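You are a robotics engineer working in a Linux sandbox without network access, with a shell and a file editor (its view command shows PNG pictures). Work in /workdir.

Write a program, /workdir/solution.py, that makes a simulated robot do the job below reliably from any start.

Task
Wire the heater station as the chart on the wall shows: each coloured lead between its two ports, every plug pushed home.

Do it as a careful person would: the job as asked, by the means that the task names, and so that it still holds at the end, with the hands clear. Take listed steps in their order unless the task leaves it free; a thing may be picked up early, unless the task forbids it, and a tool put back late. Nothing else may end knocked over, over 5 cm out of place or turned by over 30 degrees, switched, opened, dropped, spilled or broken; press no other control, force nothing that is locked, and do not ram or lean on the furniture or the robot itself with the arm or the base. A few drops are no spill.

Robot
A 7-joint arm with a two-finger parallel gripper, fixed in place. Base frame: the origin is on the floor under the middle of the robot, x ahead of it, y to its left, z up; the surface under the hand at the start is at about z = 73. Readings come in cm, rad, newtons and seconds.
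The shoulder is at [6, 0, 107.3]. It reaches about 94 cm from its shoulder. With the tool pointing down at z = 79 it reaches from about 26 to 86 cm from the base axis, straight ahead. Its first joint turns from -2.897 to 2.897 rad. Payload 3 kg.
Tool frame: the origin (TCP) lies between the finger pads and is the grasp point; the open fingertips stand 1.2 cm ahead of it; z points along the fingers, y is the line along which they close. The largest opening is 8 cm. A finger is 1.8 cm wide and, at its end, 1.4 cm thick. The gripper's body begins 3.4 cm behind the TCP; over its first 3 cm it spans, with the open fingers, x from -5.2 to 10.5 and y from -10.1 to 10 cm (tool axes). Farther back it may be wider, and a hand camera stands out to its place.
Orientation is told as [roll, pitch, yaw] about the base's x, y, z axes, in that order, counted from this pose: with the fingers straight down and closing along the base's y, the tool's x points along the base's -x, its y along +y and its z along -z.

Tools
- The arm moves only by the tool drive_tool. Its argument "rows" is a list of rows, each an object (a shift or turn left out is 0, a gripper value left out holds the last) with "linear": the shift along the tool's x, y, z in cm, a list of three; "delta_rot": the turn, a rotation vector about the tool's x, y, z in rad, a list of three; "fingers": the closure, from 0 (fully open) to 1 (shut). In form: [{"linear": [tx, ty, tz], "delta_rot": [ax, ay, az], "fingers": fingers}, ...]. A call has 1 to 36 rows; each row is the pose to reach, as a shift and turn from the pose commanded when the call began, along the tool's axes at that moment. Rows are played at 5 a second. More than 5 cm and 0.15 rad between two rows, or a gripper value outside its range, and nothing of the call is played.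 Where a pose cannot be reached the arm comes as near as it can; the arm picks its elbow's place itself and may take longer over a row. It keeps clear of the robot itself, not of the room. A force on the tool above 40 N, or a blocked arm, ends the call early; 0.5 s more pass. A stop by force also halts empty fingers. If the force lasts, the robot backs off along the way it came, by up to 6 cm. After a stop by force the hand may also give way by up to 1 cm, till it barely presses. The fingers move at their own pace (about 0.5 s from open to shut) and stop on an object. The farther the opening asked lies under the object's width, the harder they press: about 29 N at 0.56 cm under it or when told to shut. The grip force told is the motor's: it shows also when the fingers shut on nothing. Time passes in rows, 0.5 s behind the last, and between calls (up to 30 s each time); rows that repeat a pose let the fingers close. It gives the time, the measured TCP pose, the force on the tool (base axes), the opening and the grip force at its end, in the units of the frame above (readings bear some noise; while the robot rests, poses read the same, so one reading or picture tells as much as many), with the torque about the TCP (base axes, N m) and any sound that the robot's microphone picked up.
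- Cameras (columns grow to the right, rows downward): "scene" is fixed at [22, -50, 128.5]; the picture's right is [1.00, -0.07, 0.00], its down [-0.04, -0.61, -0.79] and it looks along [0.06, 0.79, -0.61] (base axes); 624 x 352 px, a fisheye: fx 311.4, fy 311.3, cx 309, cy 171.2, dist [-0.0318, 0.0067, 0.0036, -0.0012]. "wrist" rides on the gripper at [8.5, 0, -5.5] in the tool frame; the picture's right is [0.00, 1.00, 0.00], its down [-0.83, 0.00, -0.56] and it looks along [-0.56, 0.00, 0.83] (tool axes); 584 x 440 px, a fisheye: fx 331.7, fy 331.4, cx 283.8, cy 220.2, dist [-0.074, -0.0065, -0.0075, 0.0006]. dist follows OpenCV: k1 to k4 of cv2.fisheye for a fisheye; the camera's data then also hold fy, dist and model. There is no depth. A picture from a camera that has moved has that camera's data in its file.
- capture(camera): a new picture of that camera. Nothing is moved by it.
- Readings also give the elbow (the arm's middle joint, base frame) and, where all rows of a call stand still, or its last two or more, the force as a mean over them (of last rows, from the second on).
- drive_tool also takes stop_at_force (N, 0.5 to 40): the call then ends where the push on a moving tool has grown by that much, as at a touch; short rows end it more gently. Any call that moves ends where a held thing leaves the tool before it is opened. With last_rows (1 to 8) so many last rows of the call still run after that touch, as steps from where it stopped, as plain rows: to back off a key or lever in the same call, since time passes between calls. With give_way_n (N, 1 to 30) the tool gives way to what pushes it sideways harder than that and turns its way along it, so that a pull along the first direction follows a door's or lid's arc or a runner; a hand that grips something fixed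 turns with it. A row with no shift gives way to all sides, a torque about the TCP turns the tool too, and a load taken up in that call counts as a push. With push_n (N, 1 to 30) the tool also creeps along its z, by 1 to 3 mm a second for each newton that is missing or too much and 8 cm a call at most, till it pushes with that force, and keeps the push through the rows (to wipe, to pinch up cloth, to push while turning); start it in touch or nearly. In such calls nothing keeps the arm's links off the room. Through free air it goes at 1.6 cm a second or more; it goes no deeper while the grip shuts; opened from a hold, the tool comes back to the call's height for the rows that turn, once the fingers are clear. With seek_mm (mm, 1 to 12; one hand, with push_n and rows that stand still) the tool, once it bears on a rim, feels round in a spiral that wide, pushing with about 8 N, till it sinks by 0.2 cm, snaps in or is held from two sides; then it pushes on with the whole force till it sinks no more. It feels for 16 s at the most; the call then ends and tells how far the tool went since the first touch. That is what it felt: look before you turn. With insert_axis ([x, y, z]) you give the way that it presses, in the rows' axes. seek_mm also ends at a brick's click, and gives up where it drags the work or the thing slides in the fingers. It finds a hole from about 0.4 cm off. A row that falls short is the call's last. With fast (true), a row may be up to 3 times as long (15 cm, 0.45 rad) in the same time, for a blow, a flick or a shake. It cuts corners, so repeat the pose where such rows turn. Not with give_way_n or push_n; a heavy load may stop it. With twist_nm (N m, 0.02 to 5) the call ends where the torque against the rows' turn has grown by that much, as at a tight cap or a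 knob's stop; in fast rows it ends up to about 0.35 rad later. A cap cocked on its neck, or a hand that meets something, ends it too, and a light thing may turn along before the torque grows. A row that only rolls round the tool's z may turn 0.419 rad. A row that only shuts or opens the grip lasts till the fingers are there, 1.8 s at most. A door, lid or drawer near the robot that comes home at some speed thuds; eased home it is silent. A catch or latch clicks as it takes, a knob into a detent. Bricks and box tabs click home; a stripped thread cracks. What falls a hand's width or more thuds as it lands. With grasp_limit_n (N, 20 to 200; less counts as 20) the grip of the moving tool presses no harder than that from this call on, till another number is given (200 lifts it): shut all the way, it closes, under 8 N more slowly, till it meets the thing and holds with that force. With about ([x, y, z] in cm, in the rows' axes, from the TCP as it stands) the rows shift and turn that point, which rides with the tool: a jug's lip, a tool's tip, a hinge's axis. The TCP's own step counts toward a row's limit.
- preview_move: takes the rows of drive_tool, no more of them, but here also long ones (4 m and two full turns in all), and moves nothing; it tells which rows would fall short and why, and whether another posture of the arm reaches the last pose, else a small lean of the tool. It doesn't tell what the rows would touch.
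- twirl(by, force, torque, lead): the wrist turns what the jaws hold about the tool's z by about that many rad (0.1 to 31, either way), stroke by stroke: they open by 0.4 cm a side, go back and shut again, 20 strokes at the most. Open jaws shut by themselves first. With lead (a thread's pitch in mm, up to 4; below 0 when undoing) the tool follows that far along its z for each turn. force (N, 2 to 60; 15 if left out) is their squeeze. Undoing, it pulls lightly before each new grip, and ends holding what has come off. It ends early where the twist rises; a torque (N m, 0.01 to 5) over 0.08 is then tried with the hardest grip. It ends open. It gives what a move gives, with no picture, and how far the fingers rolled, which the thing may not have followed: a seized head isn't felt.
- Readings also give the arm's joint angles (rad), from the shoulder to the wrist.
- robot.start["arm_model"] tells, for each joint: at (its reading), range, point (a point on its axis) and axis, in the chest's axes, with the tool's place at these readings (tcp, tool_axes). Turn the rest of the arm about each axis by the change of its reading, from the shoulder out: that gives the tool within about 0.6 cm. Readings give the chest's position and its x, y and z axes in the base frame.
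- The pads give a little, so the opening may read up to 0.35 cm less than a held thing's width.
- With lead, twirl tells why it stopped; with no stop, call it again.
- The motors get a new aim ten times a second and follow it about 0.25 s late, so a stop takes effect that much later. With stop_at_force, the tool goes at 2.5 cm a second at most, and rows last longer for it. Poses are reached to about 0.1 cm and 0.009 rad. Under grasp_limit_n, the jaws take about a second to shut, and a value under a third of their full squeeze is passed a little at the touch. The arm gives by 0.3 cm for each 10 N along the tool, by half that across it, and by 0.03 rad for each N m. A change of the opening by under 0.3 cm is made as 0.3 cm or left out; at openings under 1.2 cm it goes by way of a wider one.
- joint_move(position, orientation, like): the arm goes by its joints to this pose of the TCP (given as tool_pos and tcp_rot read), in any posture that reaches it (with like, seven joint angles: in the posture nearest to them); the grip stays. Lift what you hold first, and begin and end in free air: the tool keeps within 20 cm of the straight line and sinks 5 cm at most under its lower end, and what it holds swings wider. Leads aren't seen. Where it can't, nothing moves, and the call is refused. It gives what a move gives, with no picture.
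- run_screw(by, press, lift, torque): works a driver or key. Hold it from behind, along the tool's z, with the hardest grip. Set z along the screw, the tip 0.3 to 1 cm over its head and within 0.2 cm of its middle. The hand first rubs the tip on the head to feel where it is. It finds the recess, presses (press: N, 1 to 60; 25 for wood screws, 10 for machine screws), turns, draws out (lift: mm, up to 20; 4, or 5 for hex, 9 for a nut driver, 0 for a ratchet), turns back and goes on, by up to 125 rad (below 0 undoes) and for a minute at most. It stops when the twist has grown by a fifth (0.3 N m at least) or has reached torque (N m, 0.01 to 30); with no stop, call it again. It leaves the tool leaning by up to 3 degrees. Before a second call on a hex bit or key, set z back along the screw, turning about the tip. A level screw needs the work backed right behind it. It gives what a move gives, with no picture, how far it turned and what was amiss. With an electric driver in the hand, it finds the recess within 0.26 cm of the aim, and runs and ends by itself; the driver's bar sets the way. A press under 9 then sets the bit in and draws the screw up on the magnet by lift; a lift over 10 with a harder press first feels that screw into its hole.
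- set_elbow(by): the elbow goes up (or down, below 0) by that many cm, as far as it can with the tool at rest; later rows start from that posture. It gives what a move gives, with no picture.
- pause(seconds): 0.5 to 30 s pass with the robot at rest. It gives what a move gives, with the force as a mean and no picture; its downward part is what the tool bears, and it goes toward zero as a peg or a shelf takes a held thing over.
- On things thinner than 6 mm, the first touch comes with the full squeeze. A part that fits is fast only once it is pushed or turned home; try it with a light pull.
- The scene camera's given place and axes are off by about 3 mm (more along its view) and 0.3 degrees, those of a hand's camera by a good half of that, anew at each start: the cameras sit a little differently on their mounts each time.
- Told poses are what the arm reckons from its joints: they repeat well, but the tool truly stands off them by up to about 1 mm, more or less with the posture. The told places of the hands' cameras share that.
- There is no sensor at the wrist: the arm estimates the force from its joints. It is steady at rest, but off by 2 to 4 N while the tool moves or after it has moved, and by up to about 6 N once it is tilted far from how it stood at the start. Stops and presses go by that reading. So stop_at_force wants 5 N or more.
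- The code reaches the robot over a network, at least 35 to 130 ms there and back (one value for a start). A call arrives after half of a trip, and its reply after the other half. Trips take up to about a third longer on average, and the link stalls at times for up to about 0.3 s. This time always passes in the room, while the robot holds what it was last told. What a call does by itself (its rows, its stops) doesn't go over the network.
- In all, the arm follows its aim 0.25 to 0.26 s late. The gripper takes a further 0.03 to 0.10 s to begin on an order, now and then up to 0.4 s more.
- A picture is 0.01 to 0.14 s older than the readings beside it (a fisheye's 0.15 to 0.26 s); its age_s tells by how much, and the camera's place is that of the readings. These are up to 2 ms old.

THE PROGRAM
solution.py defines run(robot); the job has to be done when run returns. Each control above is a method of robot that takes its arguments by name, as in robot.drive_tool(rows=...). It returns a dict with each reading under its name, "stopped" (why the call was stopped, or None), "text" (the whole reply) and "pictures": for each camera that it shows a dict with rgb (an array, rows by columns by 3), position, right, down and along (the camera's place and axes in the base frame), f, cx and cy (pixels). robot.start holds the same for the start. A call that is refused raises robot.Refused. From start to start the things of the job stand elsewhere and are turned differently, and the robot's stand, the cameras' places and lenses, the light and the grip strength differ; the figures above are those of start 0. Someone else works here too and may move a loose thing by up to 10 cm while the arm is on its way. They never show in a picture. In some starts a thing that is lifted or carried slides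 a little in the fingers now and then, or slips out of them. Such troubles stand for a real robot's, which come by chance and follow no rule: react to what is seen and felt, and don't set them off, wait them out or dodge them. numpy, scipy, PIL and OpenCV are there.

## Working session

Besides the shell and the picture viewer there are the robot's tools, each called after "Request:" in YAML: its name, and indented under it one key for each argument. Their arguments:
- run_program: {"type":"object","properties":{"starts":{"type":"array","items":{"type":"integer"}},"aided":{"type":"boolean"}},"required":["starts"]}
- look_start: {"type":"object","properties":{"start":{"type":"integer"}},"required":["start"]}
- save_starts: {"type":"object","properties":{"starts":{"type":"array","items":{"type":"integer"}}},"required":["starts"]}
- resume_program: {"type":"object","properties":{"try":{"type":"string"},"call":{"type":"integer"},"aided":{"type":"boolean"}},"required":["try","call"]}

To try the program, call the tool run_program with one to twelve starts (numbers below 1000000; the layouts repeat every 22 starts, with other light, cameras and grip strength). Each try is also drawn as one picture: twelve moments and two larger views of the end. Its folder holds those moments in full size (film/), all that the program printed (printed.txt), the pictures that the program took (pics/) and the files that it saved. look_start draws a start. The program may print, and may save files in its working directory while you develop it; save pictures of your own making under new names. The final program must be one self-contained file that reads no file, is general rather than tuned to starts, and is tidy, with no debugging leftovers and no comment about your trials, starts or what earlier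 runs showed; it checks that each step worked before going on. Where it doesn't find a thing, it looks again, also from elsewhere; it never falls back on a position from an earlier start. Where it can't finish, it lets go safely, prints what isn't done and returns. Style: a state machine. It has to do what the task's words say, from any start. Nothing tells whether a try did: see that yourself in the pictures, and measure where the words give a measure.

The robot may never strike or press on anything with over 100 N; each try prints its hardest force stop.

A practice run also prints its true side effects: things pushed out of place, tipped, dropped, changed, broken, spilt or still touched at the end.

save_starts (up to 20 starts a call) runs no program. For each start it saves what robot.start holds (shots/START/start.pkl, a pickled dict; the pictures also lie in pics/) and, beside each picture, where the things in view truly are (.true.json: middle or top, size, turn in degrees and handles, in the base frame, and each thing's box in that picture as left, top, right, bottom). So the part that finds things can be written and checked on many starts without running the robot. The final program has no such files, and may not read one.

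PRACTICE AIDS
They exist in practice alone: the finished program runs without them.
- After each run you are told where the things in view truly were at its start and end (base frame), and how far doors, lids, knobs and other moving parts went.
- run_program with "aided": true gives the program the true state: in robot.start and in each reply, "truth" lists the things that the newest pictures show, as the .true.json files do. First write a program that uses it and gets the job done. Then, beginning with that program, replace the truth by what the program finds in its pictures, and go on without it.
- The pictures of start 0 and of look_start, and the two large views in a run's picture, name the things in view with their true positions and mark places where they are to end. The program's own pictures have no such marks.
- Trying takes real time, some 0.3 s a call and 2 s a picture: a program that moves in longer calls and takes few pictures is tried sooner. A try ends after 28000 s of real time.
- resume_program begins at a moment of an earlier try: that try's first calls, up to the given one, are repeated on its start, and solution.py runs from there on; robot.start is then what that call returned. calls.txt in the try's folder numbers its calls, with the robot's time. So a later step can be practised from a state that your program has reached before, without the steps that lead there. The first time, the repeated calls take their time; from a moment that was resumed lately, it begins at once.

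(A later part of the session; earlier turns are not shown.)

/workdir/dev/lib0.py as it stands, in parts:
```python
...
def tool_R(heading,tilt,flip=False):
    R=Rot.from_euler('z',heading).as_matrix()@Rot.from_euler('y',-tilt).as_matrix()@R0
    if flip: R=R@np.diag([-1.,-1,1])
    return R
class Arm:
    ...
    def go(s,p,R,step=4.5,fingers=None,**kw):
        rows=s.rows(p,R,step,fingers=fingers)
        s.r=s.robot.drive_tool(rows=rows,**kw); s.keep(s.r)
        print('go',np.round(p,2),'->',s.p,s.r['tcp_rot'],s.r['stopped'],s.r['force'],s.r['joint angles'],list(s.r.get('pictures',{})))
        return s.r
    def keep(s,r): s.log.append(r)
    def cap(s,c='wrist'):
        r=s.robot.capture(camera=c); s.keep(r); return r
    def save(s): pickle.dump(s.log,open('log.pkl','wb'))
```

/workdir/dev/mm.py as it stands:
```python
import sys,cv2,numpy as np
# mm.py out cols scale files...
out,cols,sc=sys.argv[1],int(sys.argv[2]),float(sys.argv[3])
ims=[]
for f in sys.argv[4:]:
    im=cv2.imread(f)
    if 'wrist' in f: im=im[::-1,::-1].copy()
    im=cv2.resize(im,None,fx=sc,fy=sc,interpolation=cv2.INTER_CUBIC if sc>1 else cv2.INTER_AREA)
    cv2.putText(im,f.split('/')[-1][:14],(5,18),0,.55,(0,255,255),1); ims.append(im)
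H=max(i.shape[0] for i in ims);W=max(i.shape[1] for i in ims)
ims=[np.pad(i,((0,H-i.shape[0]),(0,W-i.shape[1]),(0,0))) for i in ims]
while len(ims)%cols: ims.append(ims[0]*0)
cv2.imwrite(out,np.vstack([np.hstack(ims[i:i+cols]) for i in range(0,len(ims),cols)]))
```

View /workdir/dev/a.png

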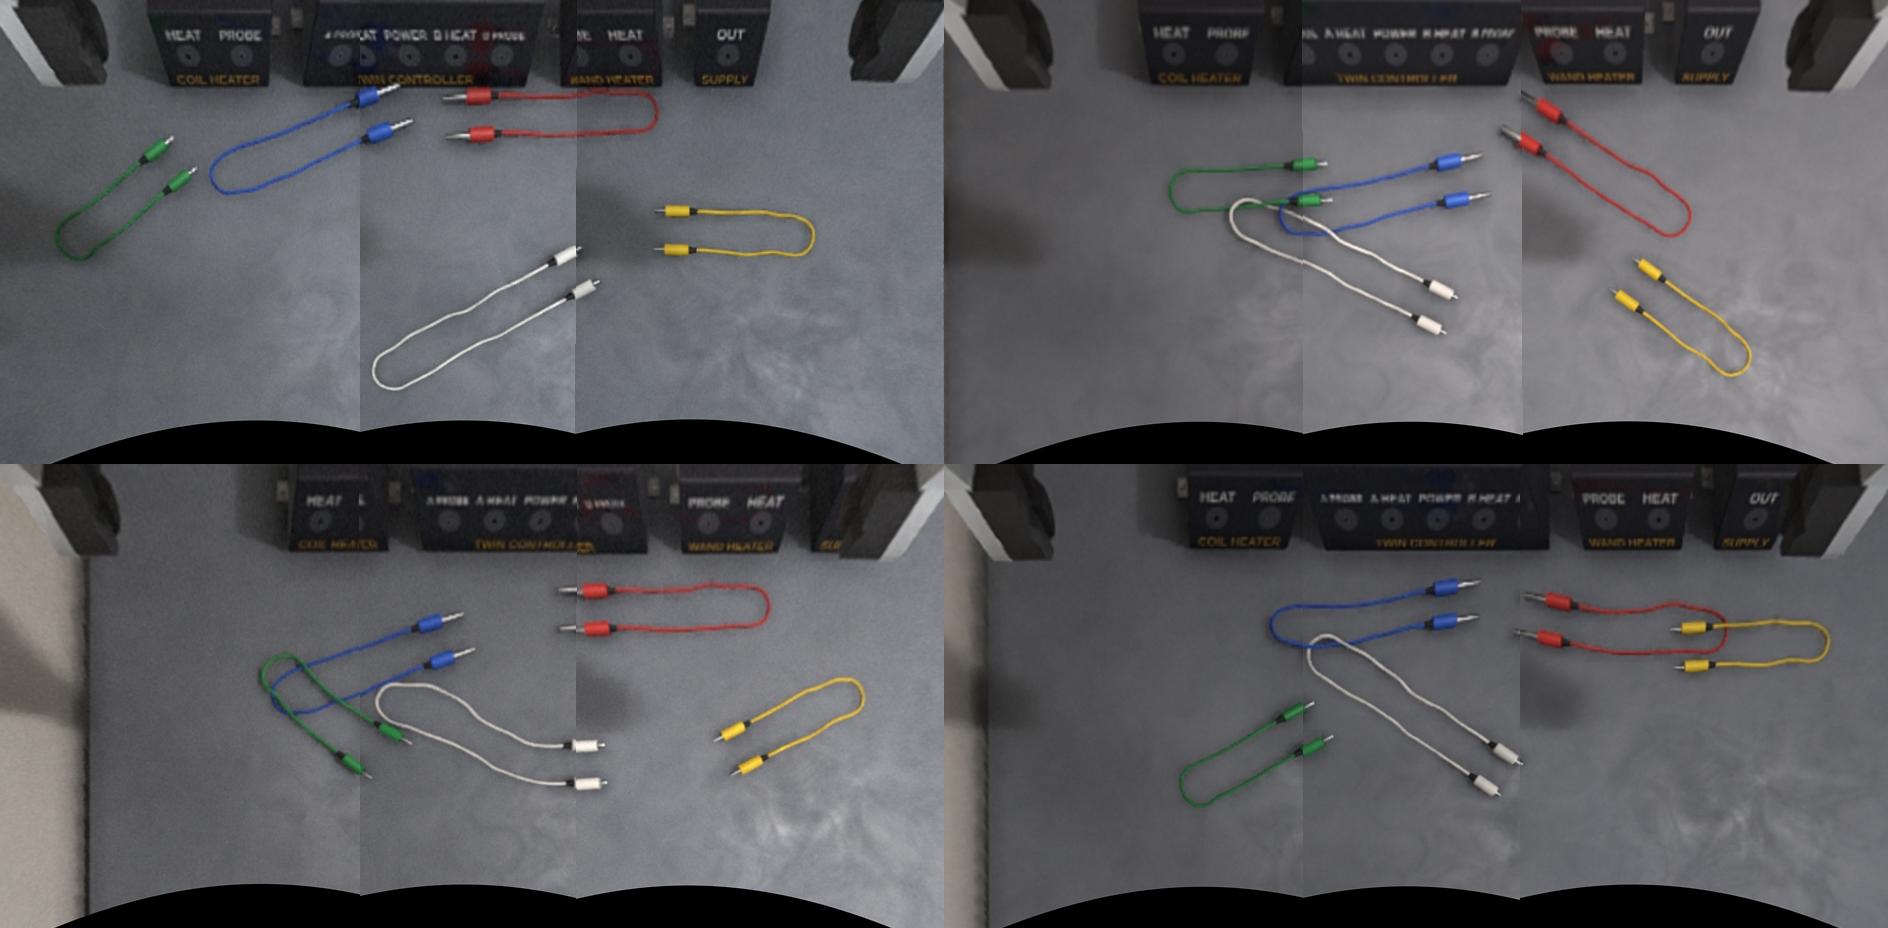

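View /workdir/dev/b.png

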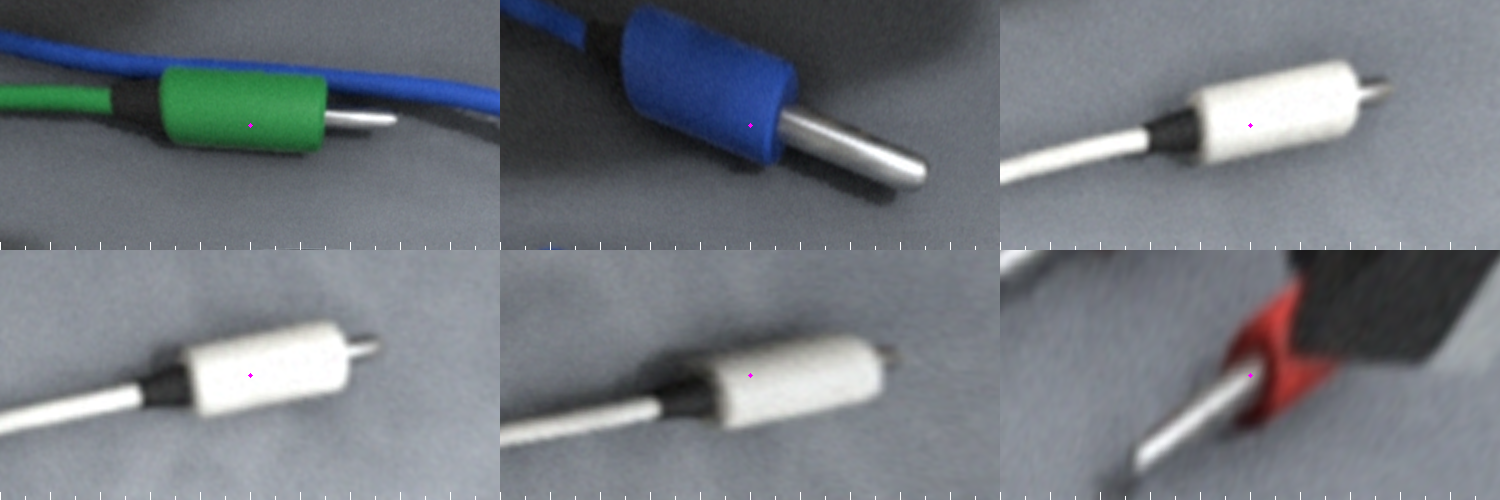

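```bash
cd /workdir; cat >> dev/lib0.py <<'E'
def hold(a,n=2,**kw):
    f=kw.pop('fingers',None)
    rows=[{'linear':[0,0,0]} for _ in range(n)]
    if f is not None:
        for r in rows: r['fingers']=f
    a.r=a.robot.drive_tool(rows=rows,**kw); a.keep(a.r); print('hold',a.p,a.r['stopped'],a.r['force'],a.r['grip_width'],a.r['grasp_force']); return a.r
def tr(r,name):
    for t in r.get('truth',[]) if isinstance(r.get('truth'),list) else r['truth']['things']:
        if t['name']==name: print('   T',t['centre'],t['tilt'],t['yaw'],t['foot_top_z'])
E
cat dev/lib0.py > solution.py; cat >> solution.py <<'E'
def run(robot):
    a=Arm(robot); d=np.radians
    def pick(c,h,name):
        u=np.array([np.cos(h),np.sin(h),0]); R=tool_R(h,d(20)); p=np.array([c[0],c[1],74.58])-0.5*u
        a.go(p+[0,0,8],R,fingers=0.55); a.cap()
        a.go(p+[0,0,1.5],R,step=3); a.go(p,R,step=1); a.cap()
        hold(a,4,fingers=1); tr(a.cap(),name)
        a.go(p+[0,0,10],R,step=2); tr(a.cap(),name); a.cap('scene')
    def insert(port,pin,r,name,off=(0,0)):
        R=tool_R(0,d(20)); p=np.array(port)+[-2.0-pin,off[0],1.58-r+off[1]]
        a.go(p+[-8,0,10],R,step=3); a.cap('scene'); a.go(p+[-3,0,0],R,step=3); tr(a.cap(),name)
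        a.go(p+[-0.4,0,0],R,step=2); tr(a.cap(),name); a.cap('scene')
        t0=a.r['time']
        r=hold(a,5,push_n=15,seek_mm=4,insert_axis=list(map(float,R.T@[1,0,0]))); print(r['text'],r['time']-t0)
        tr(a.cap(),name); a.cap('scene')
        hold(a,3,fingers=0.65); tr(a.cap(),name)
        a.go(a.p+[-1,0,8],R,step=2); tr(a.cap(),name); a.cap('scene')
    pick((58.1,-15.2),d(-79),'white plug')
    insert((79.75,-3.84,77.5),1.0,0.7,'white plug')
    pick((63.0,-40.8-0.0),d(57),'yellow plug')
    insert((79.75,6.56,77.5),1.4,0.65,'yellow plug',(0.2,0.1))
    a.go([54,0,104],tool_R(0,d(-8)),fingers=0); a.cap(); a.cap('scene')
    a.save()
E
```

```text
(no output)
```

Request:
run_program:
  starts: [2]
  aided: true

```text
start 2: the program ran to its end; ended at 52 s after 53 calls; force stops 0; side effects: none; picture: runs/007_start2/film.png
truly, at the start (base frame, cm): red lead middle [77.2, -31.0, 73.3]; red plug middle [71.9, -19.9, 73.8], turned 32.0 degrees; red plug middle [75.7, -17.1, 73.8], turned -63.0 degrees; yellow lead middle [59.0, -50.6, 73.3]; yellow plug middle [63.0, -40.8, 73.6], turned -97.0 degrees; yellow plug middle [66.9, -43.5, 73.6], turned 172.0 degrees; blue lead middle [74.6, 11.5, 73.4]; blue plug middle [67.9, -0.3, 73.8], turned -38.0 degrees; blue plug middle [72.3, -2.1, 73.8], turned -33.0 degrees; green lead middle [68.1, 19.6, 73.3]; green plug middle [65.0, 9.5, 73.6], turned -127.0 degrees; green plug middle [69.8, 9.2, 73.6], turned -83.0 degrees; white lead middle [52.6, -0.4, 73.3]; white plug middle [53.4, -16.2, 73.7], turned -150.0 degrees; white plug middle [58.1, -15.2, 73.7], turned 4.0 degrees
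truly, at the end (base frame, cm): red lead middle [77.2, -31.0, 73.3]; red plug middle [71.9, -19.9, 73.8], turned 32.0 degrees; red plug middle [75.7, -17.1, 73.8], turned -63.0 degrees; yellow lead middle [64.1, 4.0, 74.5]; yellow plug middle [78.1, 6.8, 77.2], turned 106.0 degrees; yellow plug middle [61.5, -9.9, 73.7], turned -175.0 degrees; blue lead middle [74.6, 11.5, 73.4]; blue plug middle [67.9, -0.3, 73.8], turned -38.0 degrees; blue plug middle [72.3, -2.1, 73.8], turned -33.0 degrees; green lead middle [68.1, 19.6, 73.3]; green plug middle [65.0, 9.5, 73.6], turned -127.0 degrees; green plug middle [69.8, 9.2, 73.6], turned -83.0 degrees; white lead middle [58.8, 0.8, 74.0]; white plug middle [53.4, -16.2, 73.7], turned 2.0 degrees; white plug middle [78.3, -3.6, 77.3], turned 109.0 degrees
truly, parts that move: brown mailer left inner wall turns from 90 (shut) to 0 (open) degrees: 0 at the start, 0 to 0 on the way, 0 at the end; brown mailer left wall top turns from 90 (shut) to 0 (open) degrees: 0 at the start, 0 to 0 on the way, 0 at the end
.501, 1.459, -0.131, 0.775, -1.705] []
hold [ 62.75 -41.18  74.54] None [0.1, 0.6, 0.4] 1.15 40.1
   T [63.0, -40.8, 73.7] 90 146.0 [73.0, 74.4]
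   T [66.9, -43.5, 73.6] 90 -164.0 [73.0, 74.3]
go [ 62.73 -41.22  84.58] -> [ 62.7  -41.31  84.56] [0.005, -0.353, 1.0] None [0.2, 0.9, -1.9] [-1.155, 0.876, 0.576, 1.518, -0.108, 0.906, -1.676] []
   T [62.9, -40.9, 83.7] 90 152.0 [83.0, 84.4]
   T [67.3, -43.8, 73.7] 90 -37.0 [72.7, 74.6]
go [68.35  6.76 88.53] -> [68.56  6.72 88.4 ] [-0.003, -0.353, 0.0] None [-0.3, -0.6, -1.7] [0.12, 0.41, -0.021, 2.169, -0.143, 0.213, 0.237] []
go [73.35  6.76 78.53] -> [73.37  6.75 78.52] [-0.004, -0.347, 0.0] None [-0.9, 1.1, -0.7] [0.113, 0.735, -0.024, 1.922, -0.14, 0.141, 0.232] []
   T [73.7, 6.8, 77.6] 90 88.0 [76.9, 78.3]
   T [61.3, -9.9, 73.7] 90 -167.0 [72.9, 74.4]
go [75.95  6.76 78.53] -> [75.87  6.78 78.5 ] [0.007, -0.349, -0.002] None [0.2, 0.5, -1.1] [0.086, 0.787, 0.002, 1.819, -0.127, 0.19, 0.209] []
   T [76.3, 6.8, 77.6] 90 90.0 [76.9, 78.3]
   T [61.4, -9.9, 73.7] 90 -170.0 [72.8, 74.5]
hold [77.68  6.76 78.03] stopped in row 5: it sank and bears again, or is held from two sides; the commanded pose is now the measured one [-2.8, 0.8, -1.6] 1.15 40.0
time: 46.6
tool_pos: [77.68, 6.76, 78.03]
tcp_rot: [0.002, -0.332, 0.004]
force: [-2.8, 0.8, -1.6]
mean force: [-7.19, 1.27, -0.51]
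ft_torque: [-0.22, -0.19, 0.02]
grip_width: 1.15
grasp_force: 40.0
joint angles: [0.079, 0.838, 0.009, 1.721, -0.122, 0.255, 0.194]
elbow: [34.9, 2.43, 122.31]
joints allow a turn about the tool's z of: [2.618, -4.363]
the tool went since the first touch: [0.98, -0.03, -0.5]
chest position: [-0.0, -0.01, 107.28]
chest axes: [[1.0, 0.0, 0.0001], [0.0, 1.0, 0.0], [-0.0001, 0.0, 1.0]]
stopped in row 5: it sank and bears again, or is held from two sides; the commanded pose is now the measured one 8.200000000000003
   T [78.1, 6.8, 77.2] 91 107.0 [76.4, 77.9]
   T [61.5, -9.9, 73.7] 90 -175.0 [72.9, 74.4]
hold [77.68  6.75 78.03] None [-0.6, 0.7, -2.2] 2.85 0.0
   T [78.1, 6.8, 77.2] 91 106.0 [76.4, 77.9]
   T [61.5, -9.9, 73.7] 90 -175.0 [72.9, 74.4]
go [76.68  6.75 86.03] -> [76.69  6.75 86.  ] [-0.003, -0.347, 0.005] None [0.0, 0.8, -1.8] [0.08, 0.644, 0.012, 1.833, -0.12, 0.323, 0.192] []
   T [78.1, 6.8, 77.2] 91 106.0 [76.4, 77.9]
   T [61.5, -9.9, 73.7] 90 -175.0 [72.9, 74.4]
go [ 54   0 104] -> [5.3930e+01 8.0000e-02 1.0389e+02] [0.007, 0.136, 0.0] None [0.8, -0.8, -2.4] [-0.049, -0.094, 0.047, 2.239, 0.012, 1.131, -0.007] []
```

```bash
cd /workdir; R=$(ls -d runs/* | tail -1); cut -c1-330 $R/printed.txt | grep -v -E "^(chest|elbow|joint|tcp_rot|time)" ; ls $R/pics | grep png | tr '\n' ' '
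```

```text
go [ 58.   -14.71  82.58] -> [ 57.99 -14.66  82.57] [-0.003, -0.347, -1.382] None [-0.4, 0.0, -0.6] [0.489, 0.501, -0.684, 2.337, -0.08, 0.3, 1.342] []
go [ 58.   -14.71  76.08] -> [ 58.05 -14.7   76.16] [0.005, -0.355, -1.381] None [-0.8, 0.3, -1.6] [0.391, 0.668, -0.567, 2.293, -0.012, 0.166, 1.337] []
go [ 58.   -14.71  74.58] -> [ 57.99 -14.7   74.55] [0.004, -0.346, -1.37] None [-0.2, 1.0, -0.7] [0.356, 0.703, -0.529, 2.278, -0.003, 0.14, 1.325] []
hold [ 57.99 -14.73  74.54] None [-0.4, 0.3, -1.2] 1.27 40.1
   T [53.4, -16.2, 73.7] 90 -150.0 [73.0, 74.4]
   T [58.1, -15.2, 73.7] 90 10.0 [73.0, 74.5]
go [ 58.   -14.71  84.58] -> [ 57.95 -14.72  84.55] [0.004, -0.346, -1.379] None [-0.3, 1.1, -1.1] [0.531, 0.452, -0.733, 2.351, -0.089, 0.328, 1.328] []
   T [53.3, -16.2, 73.7] 90 11.0 [72.9, 74.5]
   T [58.0, -15.2, 83.7] 90 10.0 [82.9, 84.5]
go [68.75 -3.84 88.38] -> [68.84 -3.89 88.43] [-0.002, -0.352, -0.009] None [-0.4, 0.4, -1.3] [-0.164, 0.414, 0.094, 2.171, -0.061, 0.209, -0.017] []
go [73.75 -3.84 78.38] -> [73.66 -3.77 78.34] [-0.002, -0.349, 0.004] None [0.2, 1.2, -1.0] [-0.124, 0.742, 0.059, 1.922, -0.08, 0.133, -0.012] []
   T [53.4, -16.2, 73.7] 90 -117.0 [73.0, 74.4]
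   T [74.2, -3.7, 77.5] 90 87.0 [76.7, 78.3]
go [76.35 -3.84 78.38] -> [76.36 -3.81 78.33] [-0.002, -0.347, 0.004] None [-0.1, 0.6, -1.9] [-0.12, 0.798, 0.061, 1.805, -0.079, 0.195, -0.014] []
   T [53.4, -16.2, 73.7] 90 -7.0 [73.0, 74.4]
   T [76.9, -3.8, 77.5] 90 88.0 [76.7, 78.3]
hold [77.76 -3.66 78.15] stopped in row 5: it sank and bears again, or is held from two sides; the commanded pose is now the measured one [-3.2, 1.3, -1.5] 1.27 40.5
tool_pos: [77.76, -3.66, 78.15]
force: [-3.2, 1.3, -1.5]
mean force: [-9.34, 1.14, -0.88]
ft_torque: [-0.09, -0.21, -0.1]
grip_width: 1.27
grasp_force: 40.5
the tool went since the first touch: [0.96, 0.22, -0.16]
heard: snap
stopped in row 5: it sank and bears again, or is held from two sides; the commanded pose is now the measured one 6.0
   T [53.4, -16.2, 73.7] 90 2.0 [73.0, 74.4]
   T [78.3, -3.6, 77.3] 88 113.0 [76.4, 78.2]
hold [77.76 -3.67 78.15] None [-2.0, 0.6, -0.6] 2.76 0.0
   T [53.4, -16.2, 73.7] 90 2.0 [73.0, 74.4]
   T [78.3, -3.6, 77.3] 88 110.0 [76.4, 78.1]
go [76.76 -3.67 86.15] -> [76.79 -3.65 86.15] [0.003, -0.347, 0.0] None [-0.3, 0.5, -2.2] [-0.134, 0.639, 0.084, 1.841, -0.063, 0.318, -0.021] []
   T [53.4, -16.2, 73.7] 90 2.0 [73.0, 74.4]
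   T [78.3, -3.6, 77.3] 88 110.0 [76.4, 78.1]
go [ 62.73 -41.22  82.58] -> [ 62.68 -41.25  82.6 ] [-0.004, -0.353, 0.997] None [0.3, 1.5, -0.8] [-1.14, 0.901, 0.553, 1.524, -0.103, 0.864, -1.686] []
go [ 62.73 -41.22  76.08] -> [ 62.7  -41.2   76.16] [0.002, -0.344, 0.991] None [0.0, 0.2, -0.1] [-1.096, 1.019, 0.506, 1.475, -0.129, 0.792, -1.693] []
go [ 62.73 -41.22  74.58] -> [ 62.77 -41.17  74.56] [-0.002, -0.347, 0.995] None [0.1, 0.7, 0.5] [-1.091, 1.054, 0.501, 1.459, -0.131, 0.775, -1.705] []
hold [ 62.75 -41.18  74.54] None [0.1, 0.6, 0.4] 1.15 40.1
   T [63.0, -40.8, 73.7] 90 146.0 [73.0, 74.4]
   T [66.9, -43.5, 73.6] 90 -164.0 [73.0, 74.3]
go [ 62.73 -41.22  84.58] -> [ 62.7  -41.31  84.56] [0.005, -0.353, 1.0] None [0.2, 0.9, -1.9] [-1.155, 0.876, 0.576, 1.518, -0.108, 0.906, -1.676] []
   T [62.9, -40.9, 83.7] 90 152.0 [83.0, 84.4]
   T [67.3, -43.8, 73.7] 90 -37.0 [72.7, 74.6]
go [68.35  6.76 88.53] -> [68.56  6.72 88.4 ] [-0.003, -0.353, 0.0] None [-0.3, -0.6, -1.7] [0.12, 0.41, -0.021, 2.169, -0.143, 0.213, 0.237] []
go [73.35  6.76 78.53] -> [73.37  6.75 78.52] [-0.004, -0.347, 0.0] None [-0.9, 1.1, -0.7] [0.113, 0.735, -0.024, 1.922, -0.14, 0.141, 0.232] []
   T [73.7, 6.8, 77.6] 90 88.0 [76.9, 78.3]
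   T [61.3, -9.9, 73.7] 90 -167.0 [72.9, 74.4]
go [75.95  6.76 78.53] -> [75.87  6.78 78.5 ] [0.007, -0.349, -0.002] None [0.2, 0.5, -1.1] [0.086, 0.787, 0.002, 1.819, -0.127, 0.19, 0.209] []
   T [76.3, 6.8, 77.6] 90 90.0 [76.9, 78.3]
   T [61.4, -9.9, 73.7] 90 -170.0 [72.8, 74.5]
hold [77.68  6.76 78.03] stopped in row 5: it sank and bears again, or is held from two sides; the commanded pose is now the measured one [-2.8, 0.8, -1.6] 1.15 40.0
tool_pos: [77.68, 6.76, 78.03]
force: [-2.8, 0.8, -1.6]
mean force: [-7.19, 1.27, -0.51]
ft_torque: [-0.22, -0.19, 0.02]
grip_width: 1.15
grasp_force: 40.0
the tool went since the first touch: [0.98, -0.03, -0.5]
stopped in row 5: it sank and bears again, or is held from two sides; the commanded pose is now the measured one 8.200000000000003
   T [78.1, 6.8, 77.2] 91 107.0 [76.4, 77.9]
   T [61.5, -9.9, 73.7] 90 -175.0 [72.9, 74.4]
hold [77.68  6.75 78.03] None [-0.6, 0.7, -2.2] 2.85 0.0
   T [78.1, 6.8, 77.2] 91 106.0 [76.4, 77.9]
   T [61.5, -9.9, 73.7] 90 -175.0 [72.9, 74.4]
go [76.68  6.75 86.03] -> [76.69  6.75 86.  ] [-0.003, -0.347, 0.005] None [0.0, 0.8, -1.8] [0.08, 0.644, 0.012, 1.833, -0.12, 0.323, 0.192] []
   T [78.1, 6.8, 77.2] 91 106.0 [76.4, 77.9]
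   T [61.5, -9.9, 73.7] 90 -175.0 [72.9, 74.4]
go [ 54   0 104] -> [5.3930e+01 8.0000e-02 1.0389e+02] [0.007, 0.136, 0.0] None [0.8, -0.8, -2.4] [-0.049, -0.094, 0.047, 2.239, 0.012, 1.131, -0.007] []
000_scene.png 000_wrist.png 002_wrist.png 005_wrist.png 008_wrist.png 010_wrist.png 011_scene.png 013_scene.png 015_wrist.png 017_wrist.png 018_scene.png 021_wrist.png 022_scene.png 024_wrist.png 026_wrist.png 027_scene.png 029_wrist.png 032_wrist.png 035_wrist.png 037_wrist.png 038_scene.png 040_scene.png 042_wrist.png 044_wrist.png 045_scene.png 048_wrist.png 049_scene.png 051_wrist.png 053_wrist.png 054_scene.png 056_wrist.png 057_scene.png 
```

```bash
cd /workdir; P=runs/007_start2/pics; python3 dev/mm.py dev/a.png 3 1 $P/{002,010,015,021,026,044,048,053,056}_wrist.png;  python3 dev/mm.py dev/b.png 3 1 $P/{011,013,027,038,040,057}_scene.png
```

```text
(no output)
```

View /workdir/dev/a.png

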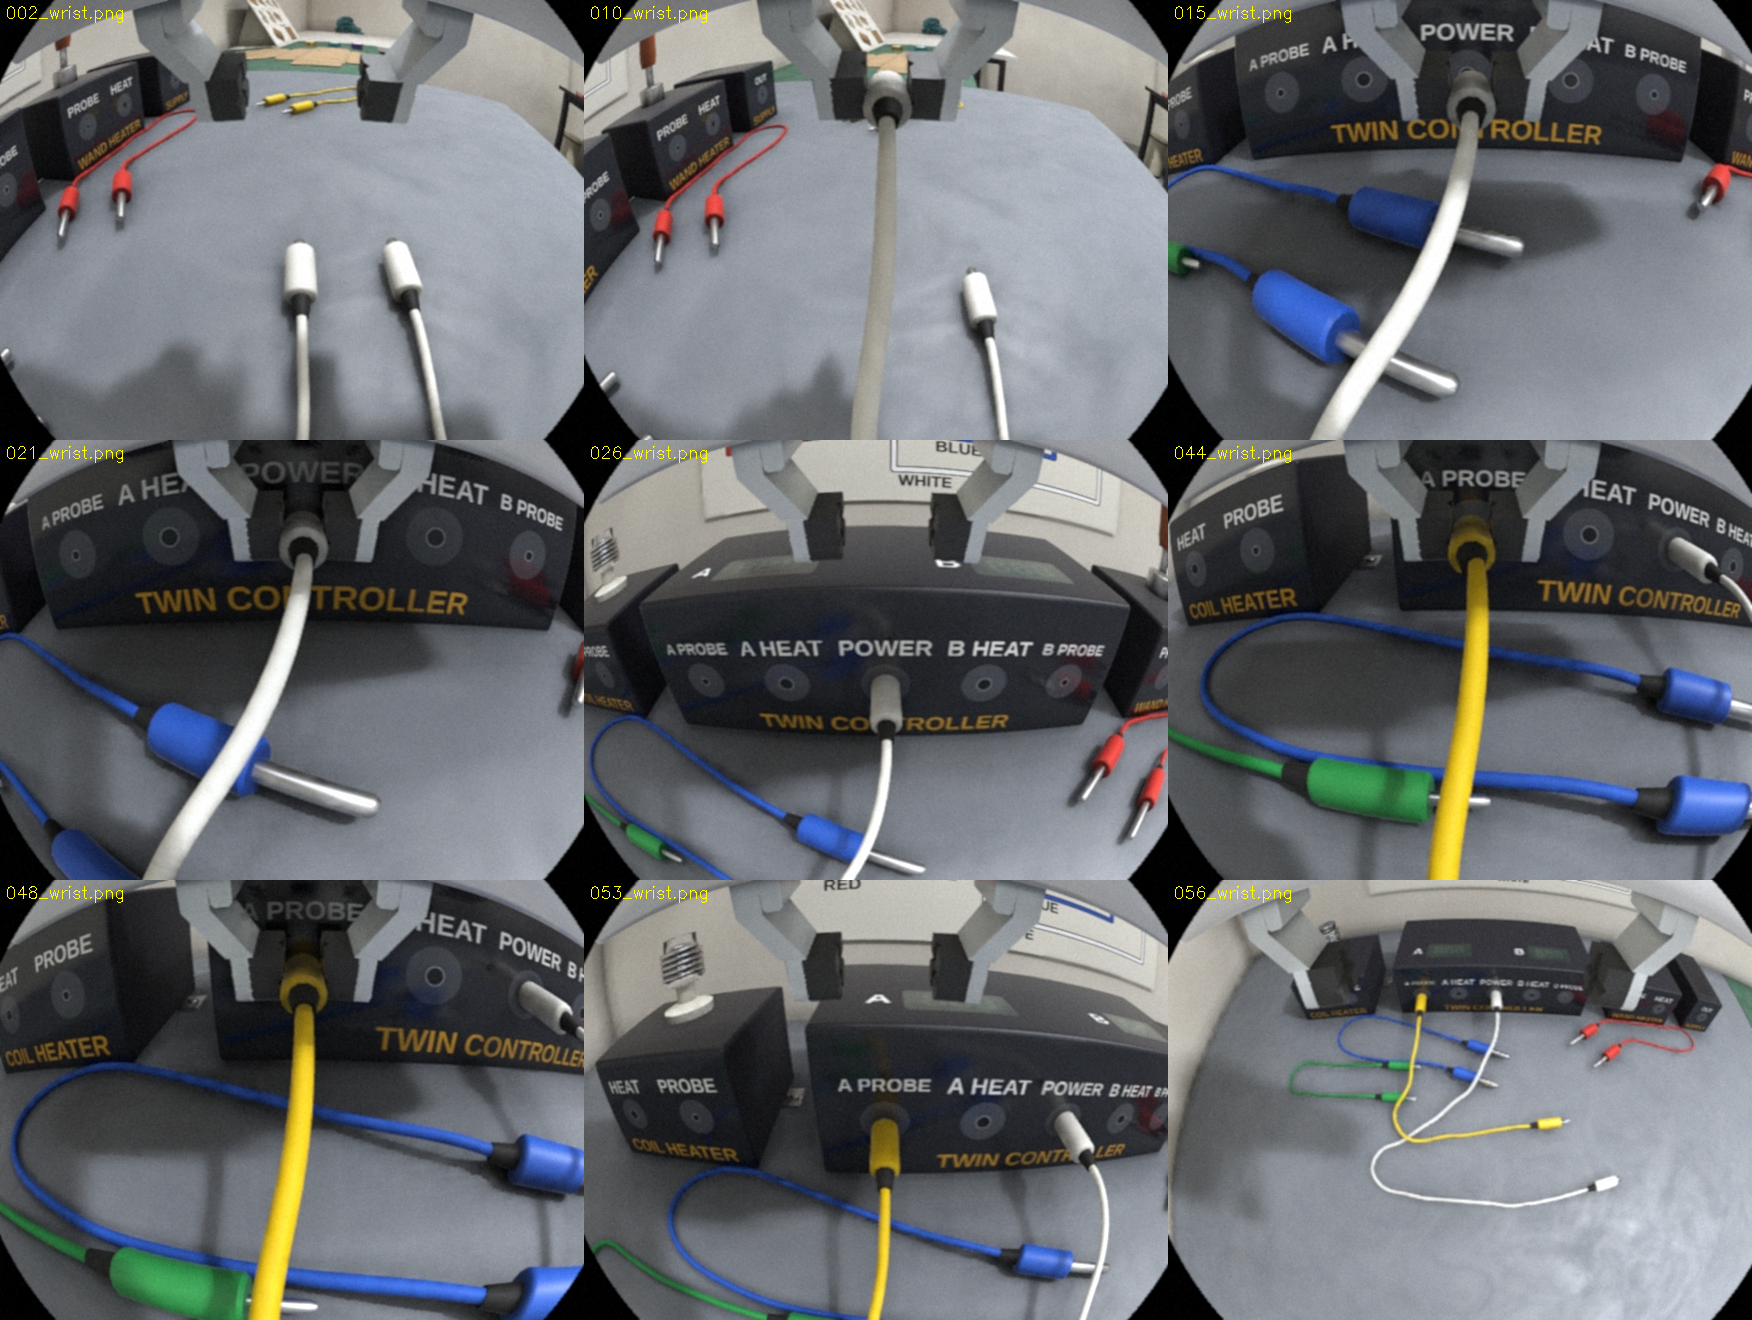

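View /workdir/dev/b.png

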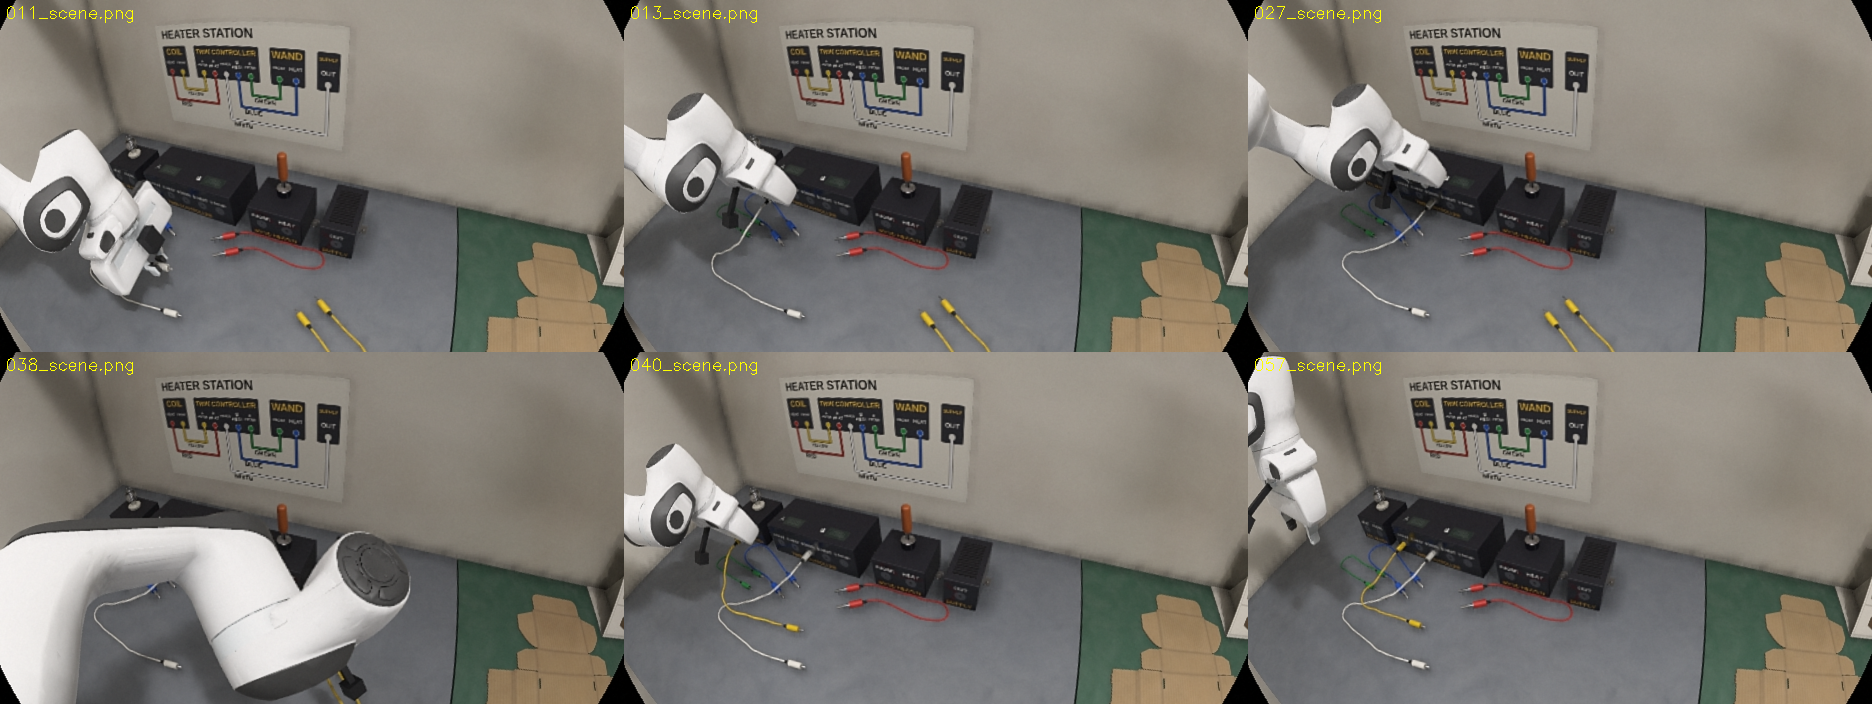

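```bash
cd /workdir; sed -i "s/print('go',np.round(p,2),'->',s.p,s.r\['tcp_rot'\],s.r\['stopped'\],s.r\['force'\],s.r\['joint angles'\],list(s.r.get('pictures',{})))/(s.r['stopped'] or 'heard' in s.r) and print('go',np.round(p,2),'->',s.p,str(s.r['stopped'])[:70],s.r['force'],s.r.get('heard'))/" dev/lib0.py; cat dev/lib0.py > solution.py; cat >> solution.py <<'E'
def run(robot):
    a=Arm(robot); d=np.radians
    def pick(c,h,name,back=0.5,z=74.58,op=0.55):
        u=np.array([np.cos(h),np.sin(h),0]); R=tool_R(h,d(20)); p=np.array([c[0],c[1],z])-back*u
        a.go(p+[0,0,8],R,fingers=op)
        a.go(p+[0,0,1.5],R,step=3); a.go(p,R,step=1)
        hold(a,4,fingers=1)
        a.go(p+[0,0,6],R,step=2); hold(a,1); tr(a.cap(),name)
    def insert(port,pin,r,name,off=(0,0)):
        R=tool_R(0,d(20)); p=np.array(port)+[-2.0-pin,off[0],1.55-r+off[1]]
        a.go(p+[-6,0,8],R,step=3); a.go(p+[-2,0,0],R,step=3)
        a.go(p+[-0.4,0,0],R,step=2); tr(a.cap(),name)
        for k in range(int((pin+1.5)/0.25)):
            a.go(p+[-0.4+0.25*(k+1),0,0],R,step=0.13) if 0 else None
            a.r=robot.drive_tool(rows=[{'linear':list(map(float,R.T@[0.25*j,0,0]))} for j in (.5,1,1,1)])
            print(' push',k,a.p,a.r.get('mean force'),a.r.get('heard'),a.r['stopped'])
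            if a.r['mean force'][0]<-26 or a.r['stopped']: break
        tr(a.cap(),name)
        hold(a,3,fingers=0.65)
        a.go(a.p+[-1,0,8],R,step=2); tr(a.cap(),name)
    pick((63.0,-40.8-0.0),d(57),'yellow plug')
    R=tool_R(d(30),d(20))
    a.go([58,-30,117],R,step=3); hold(a,5); tr(a.cap('scene'),'yellow plug')
    R=tool_R(0,d(20))
    a.go([55,-22,117],R,step=3); hold(a,5); tr(a.cap('scene'),'yellow plug')
    a.go([55,-22,109],R,step=2); tr(a.cap('scene'),'yellow plug')
    a.go([60,-5,98],R,step=2); tr(a.cap('scene'),'yellow plug')
    insert((79.8,6.8,77.25),1.4,0.65,'yellow plug')
    a.cap('scene')
    pick((67.9,-0.3),d(-113),'blue plug',back=1.5)
    a.go([58,-8,125],tool_R(0,d(20)),step=3); hold(a,5); tr(a.cap('scene'),'blue plug')
    a.go([52,-30,125],tool_R(0,d(20)),step=3); hold(a,5); tr(a.cap('scene'),'blue plug')
    a.go([52,-30,119],tool_R(0,d(20)),step=3); hold(a,5); tr(a.cap('scene'),'blue plug')
    insert((79.8,-8.8,77.25),3.0,0.8,'blue plug')
    a.cap('scene')
    a.go([54,-10,104],tool_R(0,d(-8)),fingers=0); a.cap()
    a.save()
E
```

```text
(no output)
```

Request:
run_program:
  starts: [2]
  aided: true

```text
start 2: the program ran to its end; ended at 101 s after 81 calls; force stops 0; side effects: none; picture: runs/008_start2/film.png
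truly, at the start (base frame, cm): red lead middle [77.2, -31.0, 73.3]; red plug middle [71.9, -19.9, 73.8], turned 32.0 degrees; red plug middle [75.7, -17.1, 73.8], turned -63.0 degrees; yellow lead middle [59.0, -50.6, 73.3]; yellow plug middle [63.0, -40.8, 73.6], turned -97.0 degrees; yellow plug middle [66.9, -43.5, 73.6], turned 172.0 degrees; blue lead middle [74.6, 11.5, 73.4]; blue plug middle [67.9, -0.3, 73.8], turned -38.0 degrees; blue plug middle [72.3, -2.1, 73.8], turned -33.0 degrees; green lead middle [68.1, 19.6, 73.3]; green plug middle [65.0, 9.5, 73.6], turned -127.0 degrees; green plug middle [69.8, 9.2, 73.6], turned -83.0 degrees; white lead middle [52.6, -0.4, 73.3]; white plug middle [53.4, -16.2, 73.7], turned -150.0 degrees; white plug middle [58.1, -15.2, 73.7], turned 4.0 degrees
truly, at the end (base frame, cm): red lead middle [77.2, -31.1, 73.3]; red plug middle [71.9, -19.9, 73.8], turned 32.0 degrees; red plug middle [75.8, -17.2, 73.8], turned 30.0 degrees; yellow lead middle [62.8, 1.7, 74.4]; yellow plug middle [78.5, 6.8, 77.2], turned 87.0 degrees; yellow plug middle [52.9, -12.1, 73.7], turned 164.0 degrees; blue lead middle [58.2, -13.4, 75.1]; blue plug middle [79.3, -8.8, 77.2], turned -85.0 degrees; blue plug middle [43.9, -28.5, 73.8], turned 131.0 degrees; green lead middle [68.1, 19.6, 73.3]; green plug middle [65.0, 9.5, 73.6], turned -127.0 degrees; green plug middle [69.8, 9.1, 73.7], turned -66.0 degrees; white lead middle [52.9, -0.1, 73.3]; white plug middle [55.3, -15.2, 73.7], turned -167.0 degrees; white plug middle [58.1, -15.2, 73.7], turned -2.0 degrees
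truly, parts that move: brown mailer left inner wall turns from 90 (shut) to 0 (open) degrees: 0 at the start, 0 to 0 on the way, 0 at the end
e
 push 7 [77.53  6.78 78.19] [-14.38, -1.87, 4.4] None None
 push 8 [77.99  6.79 78.19] [-10.25, -1.42, 3.19] snap None
 push 9 [77.99  6.79 78.2 ] [-15.97, -2.11, 4.52] None None
 push 10 [78.01  6.79 78.19] [-26.63, -2.35, 8.59] None None
   T [78.5, 6.8, 77.2] 90 94.0 [76.5, 77.9]
   T [51.6, -14.3, 73.8] 82 166.0 [72.5, 75.1]
hold [78.    6.8  78.19] None [-0.9, -0.1, -0.7] 2.85 0.0
   T [78.5, 6.8, 77.2] 90 94.0 [76.5, 77.9]
   T [51.6, -14.3, 73.8] 82 167.0 [72.5, 75.1]
hold [68.47  1.12 74.57] None [0.3, 1.1, -0.9] 1.46 39.8
hold [68.48  1.11 80.64] None [0.4, 0.0, -2.3] 1.46 40.0
   T [67.9, -0.3, 79.9] 91 -178.0 [79.0, 80.8]
   T [72.5, -2.2, 73.8] 90 159.0 [72.9, 74.7]
hold [ 57.96  -8.13 124.89] None [0.0, 0.4, -1.1] 1.46 39.6
   T [59.5, -8.1, 124.2] 91 -63.0 [123.3, 125.1]
   T [46.9, -11.2, 82.2] 6 10.0 [78.7, 85.8]
hold [ 52.01 -29.97 125.03] None [-1.1, 1.8, -1.0] 1.46 39.8
   T [53.6, -30.0, 124.3] 91 -73.0 [123.4, 125.2]
   T [44.8, -32.9, 81.9] 4 5.0 [78.3, 85.4]
hold [ 52.02 -30.01 119.04] None [-0.1, 1.3, -1.4] 1.46 40.3
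   T [53.6, -30.0, 118.3] 91 -73.0 [117.4, 119.2]
   T [42.4, -33.1, 76.5] 2 9.0 [73.0, 80.0]
   T [75.9, -8.8, 77.4] 91 -67.0 [76.5, 78.3]
   T [43.3, -28.2, 73.8] 90 138.0 [72.7, 74.9]
 push 0 [74.65 -8.84 78.08] [-0.06, 0.64, -0.96] None None
 push 1 [74.87 -8.78 78.05] [-1.38, 0.57, -1.37] None None
 push 2 [75.13 -8.83 77.94] [-2.94, -1.16, -4.36] None None
 push 3 [75.36 -8.82 78.02] [-2.38, -1.55, -4.48] None None
 push 4 [75.64 -8.79 77.98] [-1.02, -1.61, -2.94] None None
 push 5 [75.85 -8.82 77.99] [-4.07, -1.11, -1.95] None None
 push 6 [76.1  -8.81 78.  ] [-4.37, -0.7, -1.08] None None
 push 7 [76.32 -8.82 77.98] [-4.2, 0.08, -1.04] None None
 push 8 [76.54 -8.83 77.98] [-6.42, -0.37, -0.59] None None
 push 9 [76.65 -8.82 77.98] [-10.23, 0.76, 0.16] None None
 push 10 [76.74 -8.82 77.99] [-15.53, 0.66, 1.05] None None
 push 11 [77.14 -8.85 77.97] [-10.07, 0.61, 0.31] None None
 push 12 [77.33 -8.84 77.95] [-9.14, 0.49, 0.26] None None
 push 13 [77.64 -8.84 77.94] [-8.77, 0.68, 0.49] snap None
 push 14 [77.76 -8.85 77.94] [-14.92, 0.09, 1.34] None None
 push 15 [77.78 -8.85 77.91] [-22.24, 0.72, 2.58] None None
 push 16 [77.8  -8.85 77.9 ] [-27.74, 0.1, 2.46] None None
   T [79.3, -8.8, 77.2] 90 -89.0 [76.4, 78.0]
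   T [43.9, -28.5, 73.8] 90 133.0 [73.0, 74.6]
hold [77.8  -8.8  77.83] None [-0.4, 0.6, -1.7] 2.85 0.1
   T [79.3, -8.8, 77.2] 90 -85.0 [76.4, 78.0]
   T [43.9, -28.5, 73.8] 90 131.0 [73.0, 74.6]
```

```bash
cd /workdir; R=$(ls -d runs/* | tail -1); head -45 $R/printed.txt | cut -c1-150 ; python3 dev/mm.py dev/b.png 4 0.75 $(ls $R/pics/*scene.png | tail -n +2) $(ls $R/pics/*wrist.png | tail -3)
```

```text
hold [ 62.65 -41.22  74.61] None [-0.1, 0.0, -0.2] 1.15 39.6
hold [ 62.76 -41.25  80.54] None [0.2, 0.2, -1.0] 1.15 39.9
   T [63.1, -40.8, 79.6] 90 144.0 [78.9, 80.3]
   T [67.2, -43.7, 73.6] 90 -35.0 [72.8, 74.5]
hold [ 57.9  -29.9  116.94] None [-0.2, 1.0, -0.6] 1.15 39.9
   T [58.4, -29.6, 116.0] 90 118.0 [115.3, 116.7]
   T [50.8, -34.0, 84.2] 1 -147.0 [81.5, 86.9]
hold [ 54.92 -22.07 117.03] None [0.3, -0.4, -2.2] 1.15 40.0
   T [55.5, -22.0, 116.1] 90 92.0 [115.4, 116.7]
   T [47.9, -26.3, 84.5] 10 -171.0 [81.7, 87.2]
   T [55.6, -22.0, 108.0] 90 89.0 [107.3, 108.7]
   T [48.9, -19.1, 76.0] 5 -179.0 [73.3, 78.8]
   T [60.5, -4.9, 97.0] 90 90.0 [96.3, 97.7]
   T [49.4, -19.1, 74.0] 70 176.0 [72.4, 75.6]
   T [76.5, 6.7, 77.1] 90 88.0 [76.4, 77.8]
   T [51.6, -14.3, 73.8] 82 166.0 [72.6, 75.1]
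 push 0 [76.24  6.81 78.08] [-0.39, 1.0, -1.27] None None
 push 1 [76.45  6.76 78.09] [-1.16, 0.61, -1.83] None None
 push 2 [76.73  6.82 78.13] [-1.46, 0.19, -0.54] None None
 push 3 [76.9   6.77 78.19] [-3.64, -0.84, 1.0] None None
 push 4 [77.05  6.75 78.19] [-7.13, -0.77, 2.02] None None
 push 5 [77.31  6.79 78.19] [-5.53, -1.03, 1.62] None None
 push 6 [77.45  6.77 78.2 ] [-10.18, -1.21, 3.2] None None
 push 7 [77.53  6.78 78.19] [-14.38, -1.87, 4.4] None None
 push 8 [77.99  6.79 78.19] [-10.25, -1.42, 3.19] snap None
 push 9 [77.99  6.79 78.2 ] [-15.97, -2.11, 4.52] None None
 push 10 [78.01  6.79 78.19] [-26.63, -2.35, 8.59] None None
   T [78.5, 6.8, 77.2] 90 94.0 [76.5, 77.9]
   T [51.6, -14.3, 73.8] 82 166.0 [72.5, 75.1]
hold [78.    6.8  78.19] None [-0.9, -0.1, -0.7] 2.85 0.0
   T [78.5, 6.8, 77.2] 90 94.0 [76.5, 77.9]
   T [51.6, -14.3, 73.8] 82 167.0 [72.5, 75.1]
hold [68.47  1.12 74.57] None [0.3, 1.1, -0.9] 1.46 39.8
hold [68.48  1.11 80.64] None [0.4, 0.0, -2.3] 1.46 40.0
   T [67.9, -0.3, 79.9] 91 -178.0 [79.0, 80.8]
   T [72.5, -2.2, 73.8] 90 159.0 [72.9, 74.7]
hold [ 57.96  -8.13 124.89] None [0.0, 0.4, -1.1] 1.46 39.6
   T [59.5, -8.1, 124.2] 91 -63.0 [123.3, 125.1]
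   T [46.9, -11.2, 82.2] 6 10.0 [78.7, 85.8]
hold [ 52.01 -29.97 125.03] None [-1.1, 1.8, -1.0] 1.46 39.8
   T [53.6, -30.0, 124.3] 91 -73.0 [123.4, 125.2]
   T [44.8, -32.9, 81.9] 4 5.0 [78.3, 85.4]
hold [ 52.02 -30.01 119.04] None [-0.1, 1.3, -1.4] 1.46 40.3
   T [53.6, -30.0, 118.3] 91 -73.0 [117.4, 119.2]
   T [42.4, -33.1, 76.5] 2 9.0 [73.0, 80.0]
```

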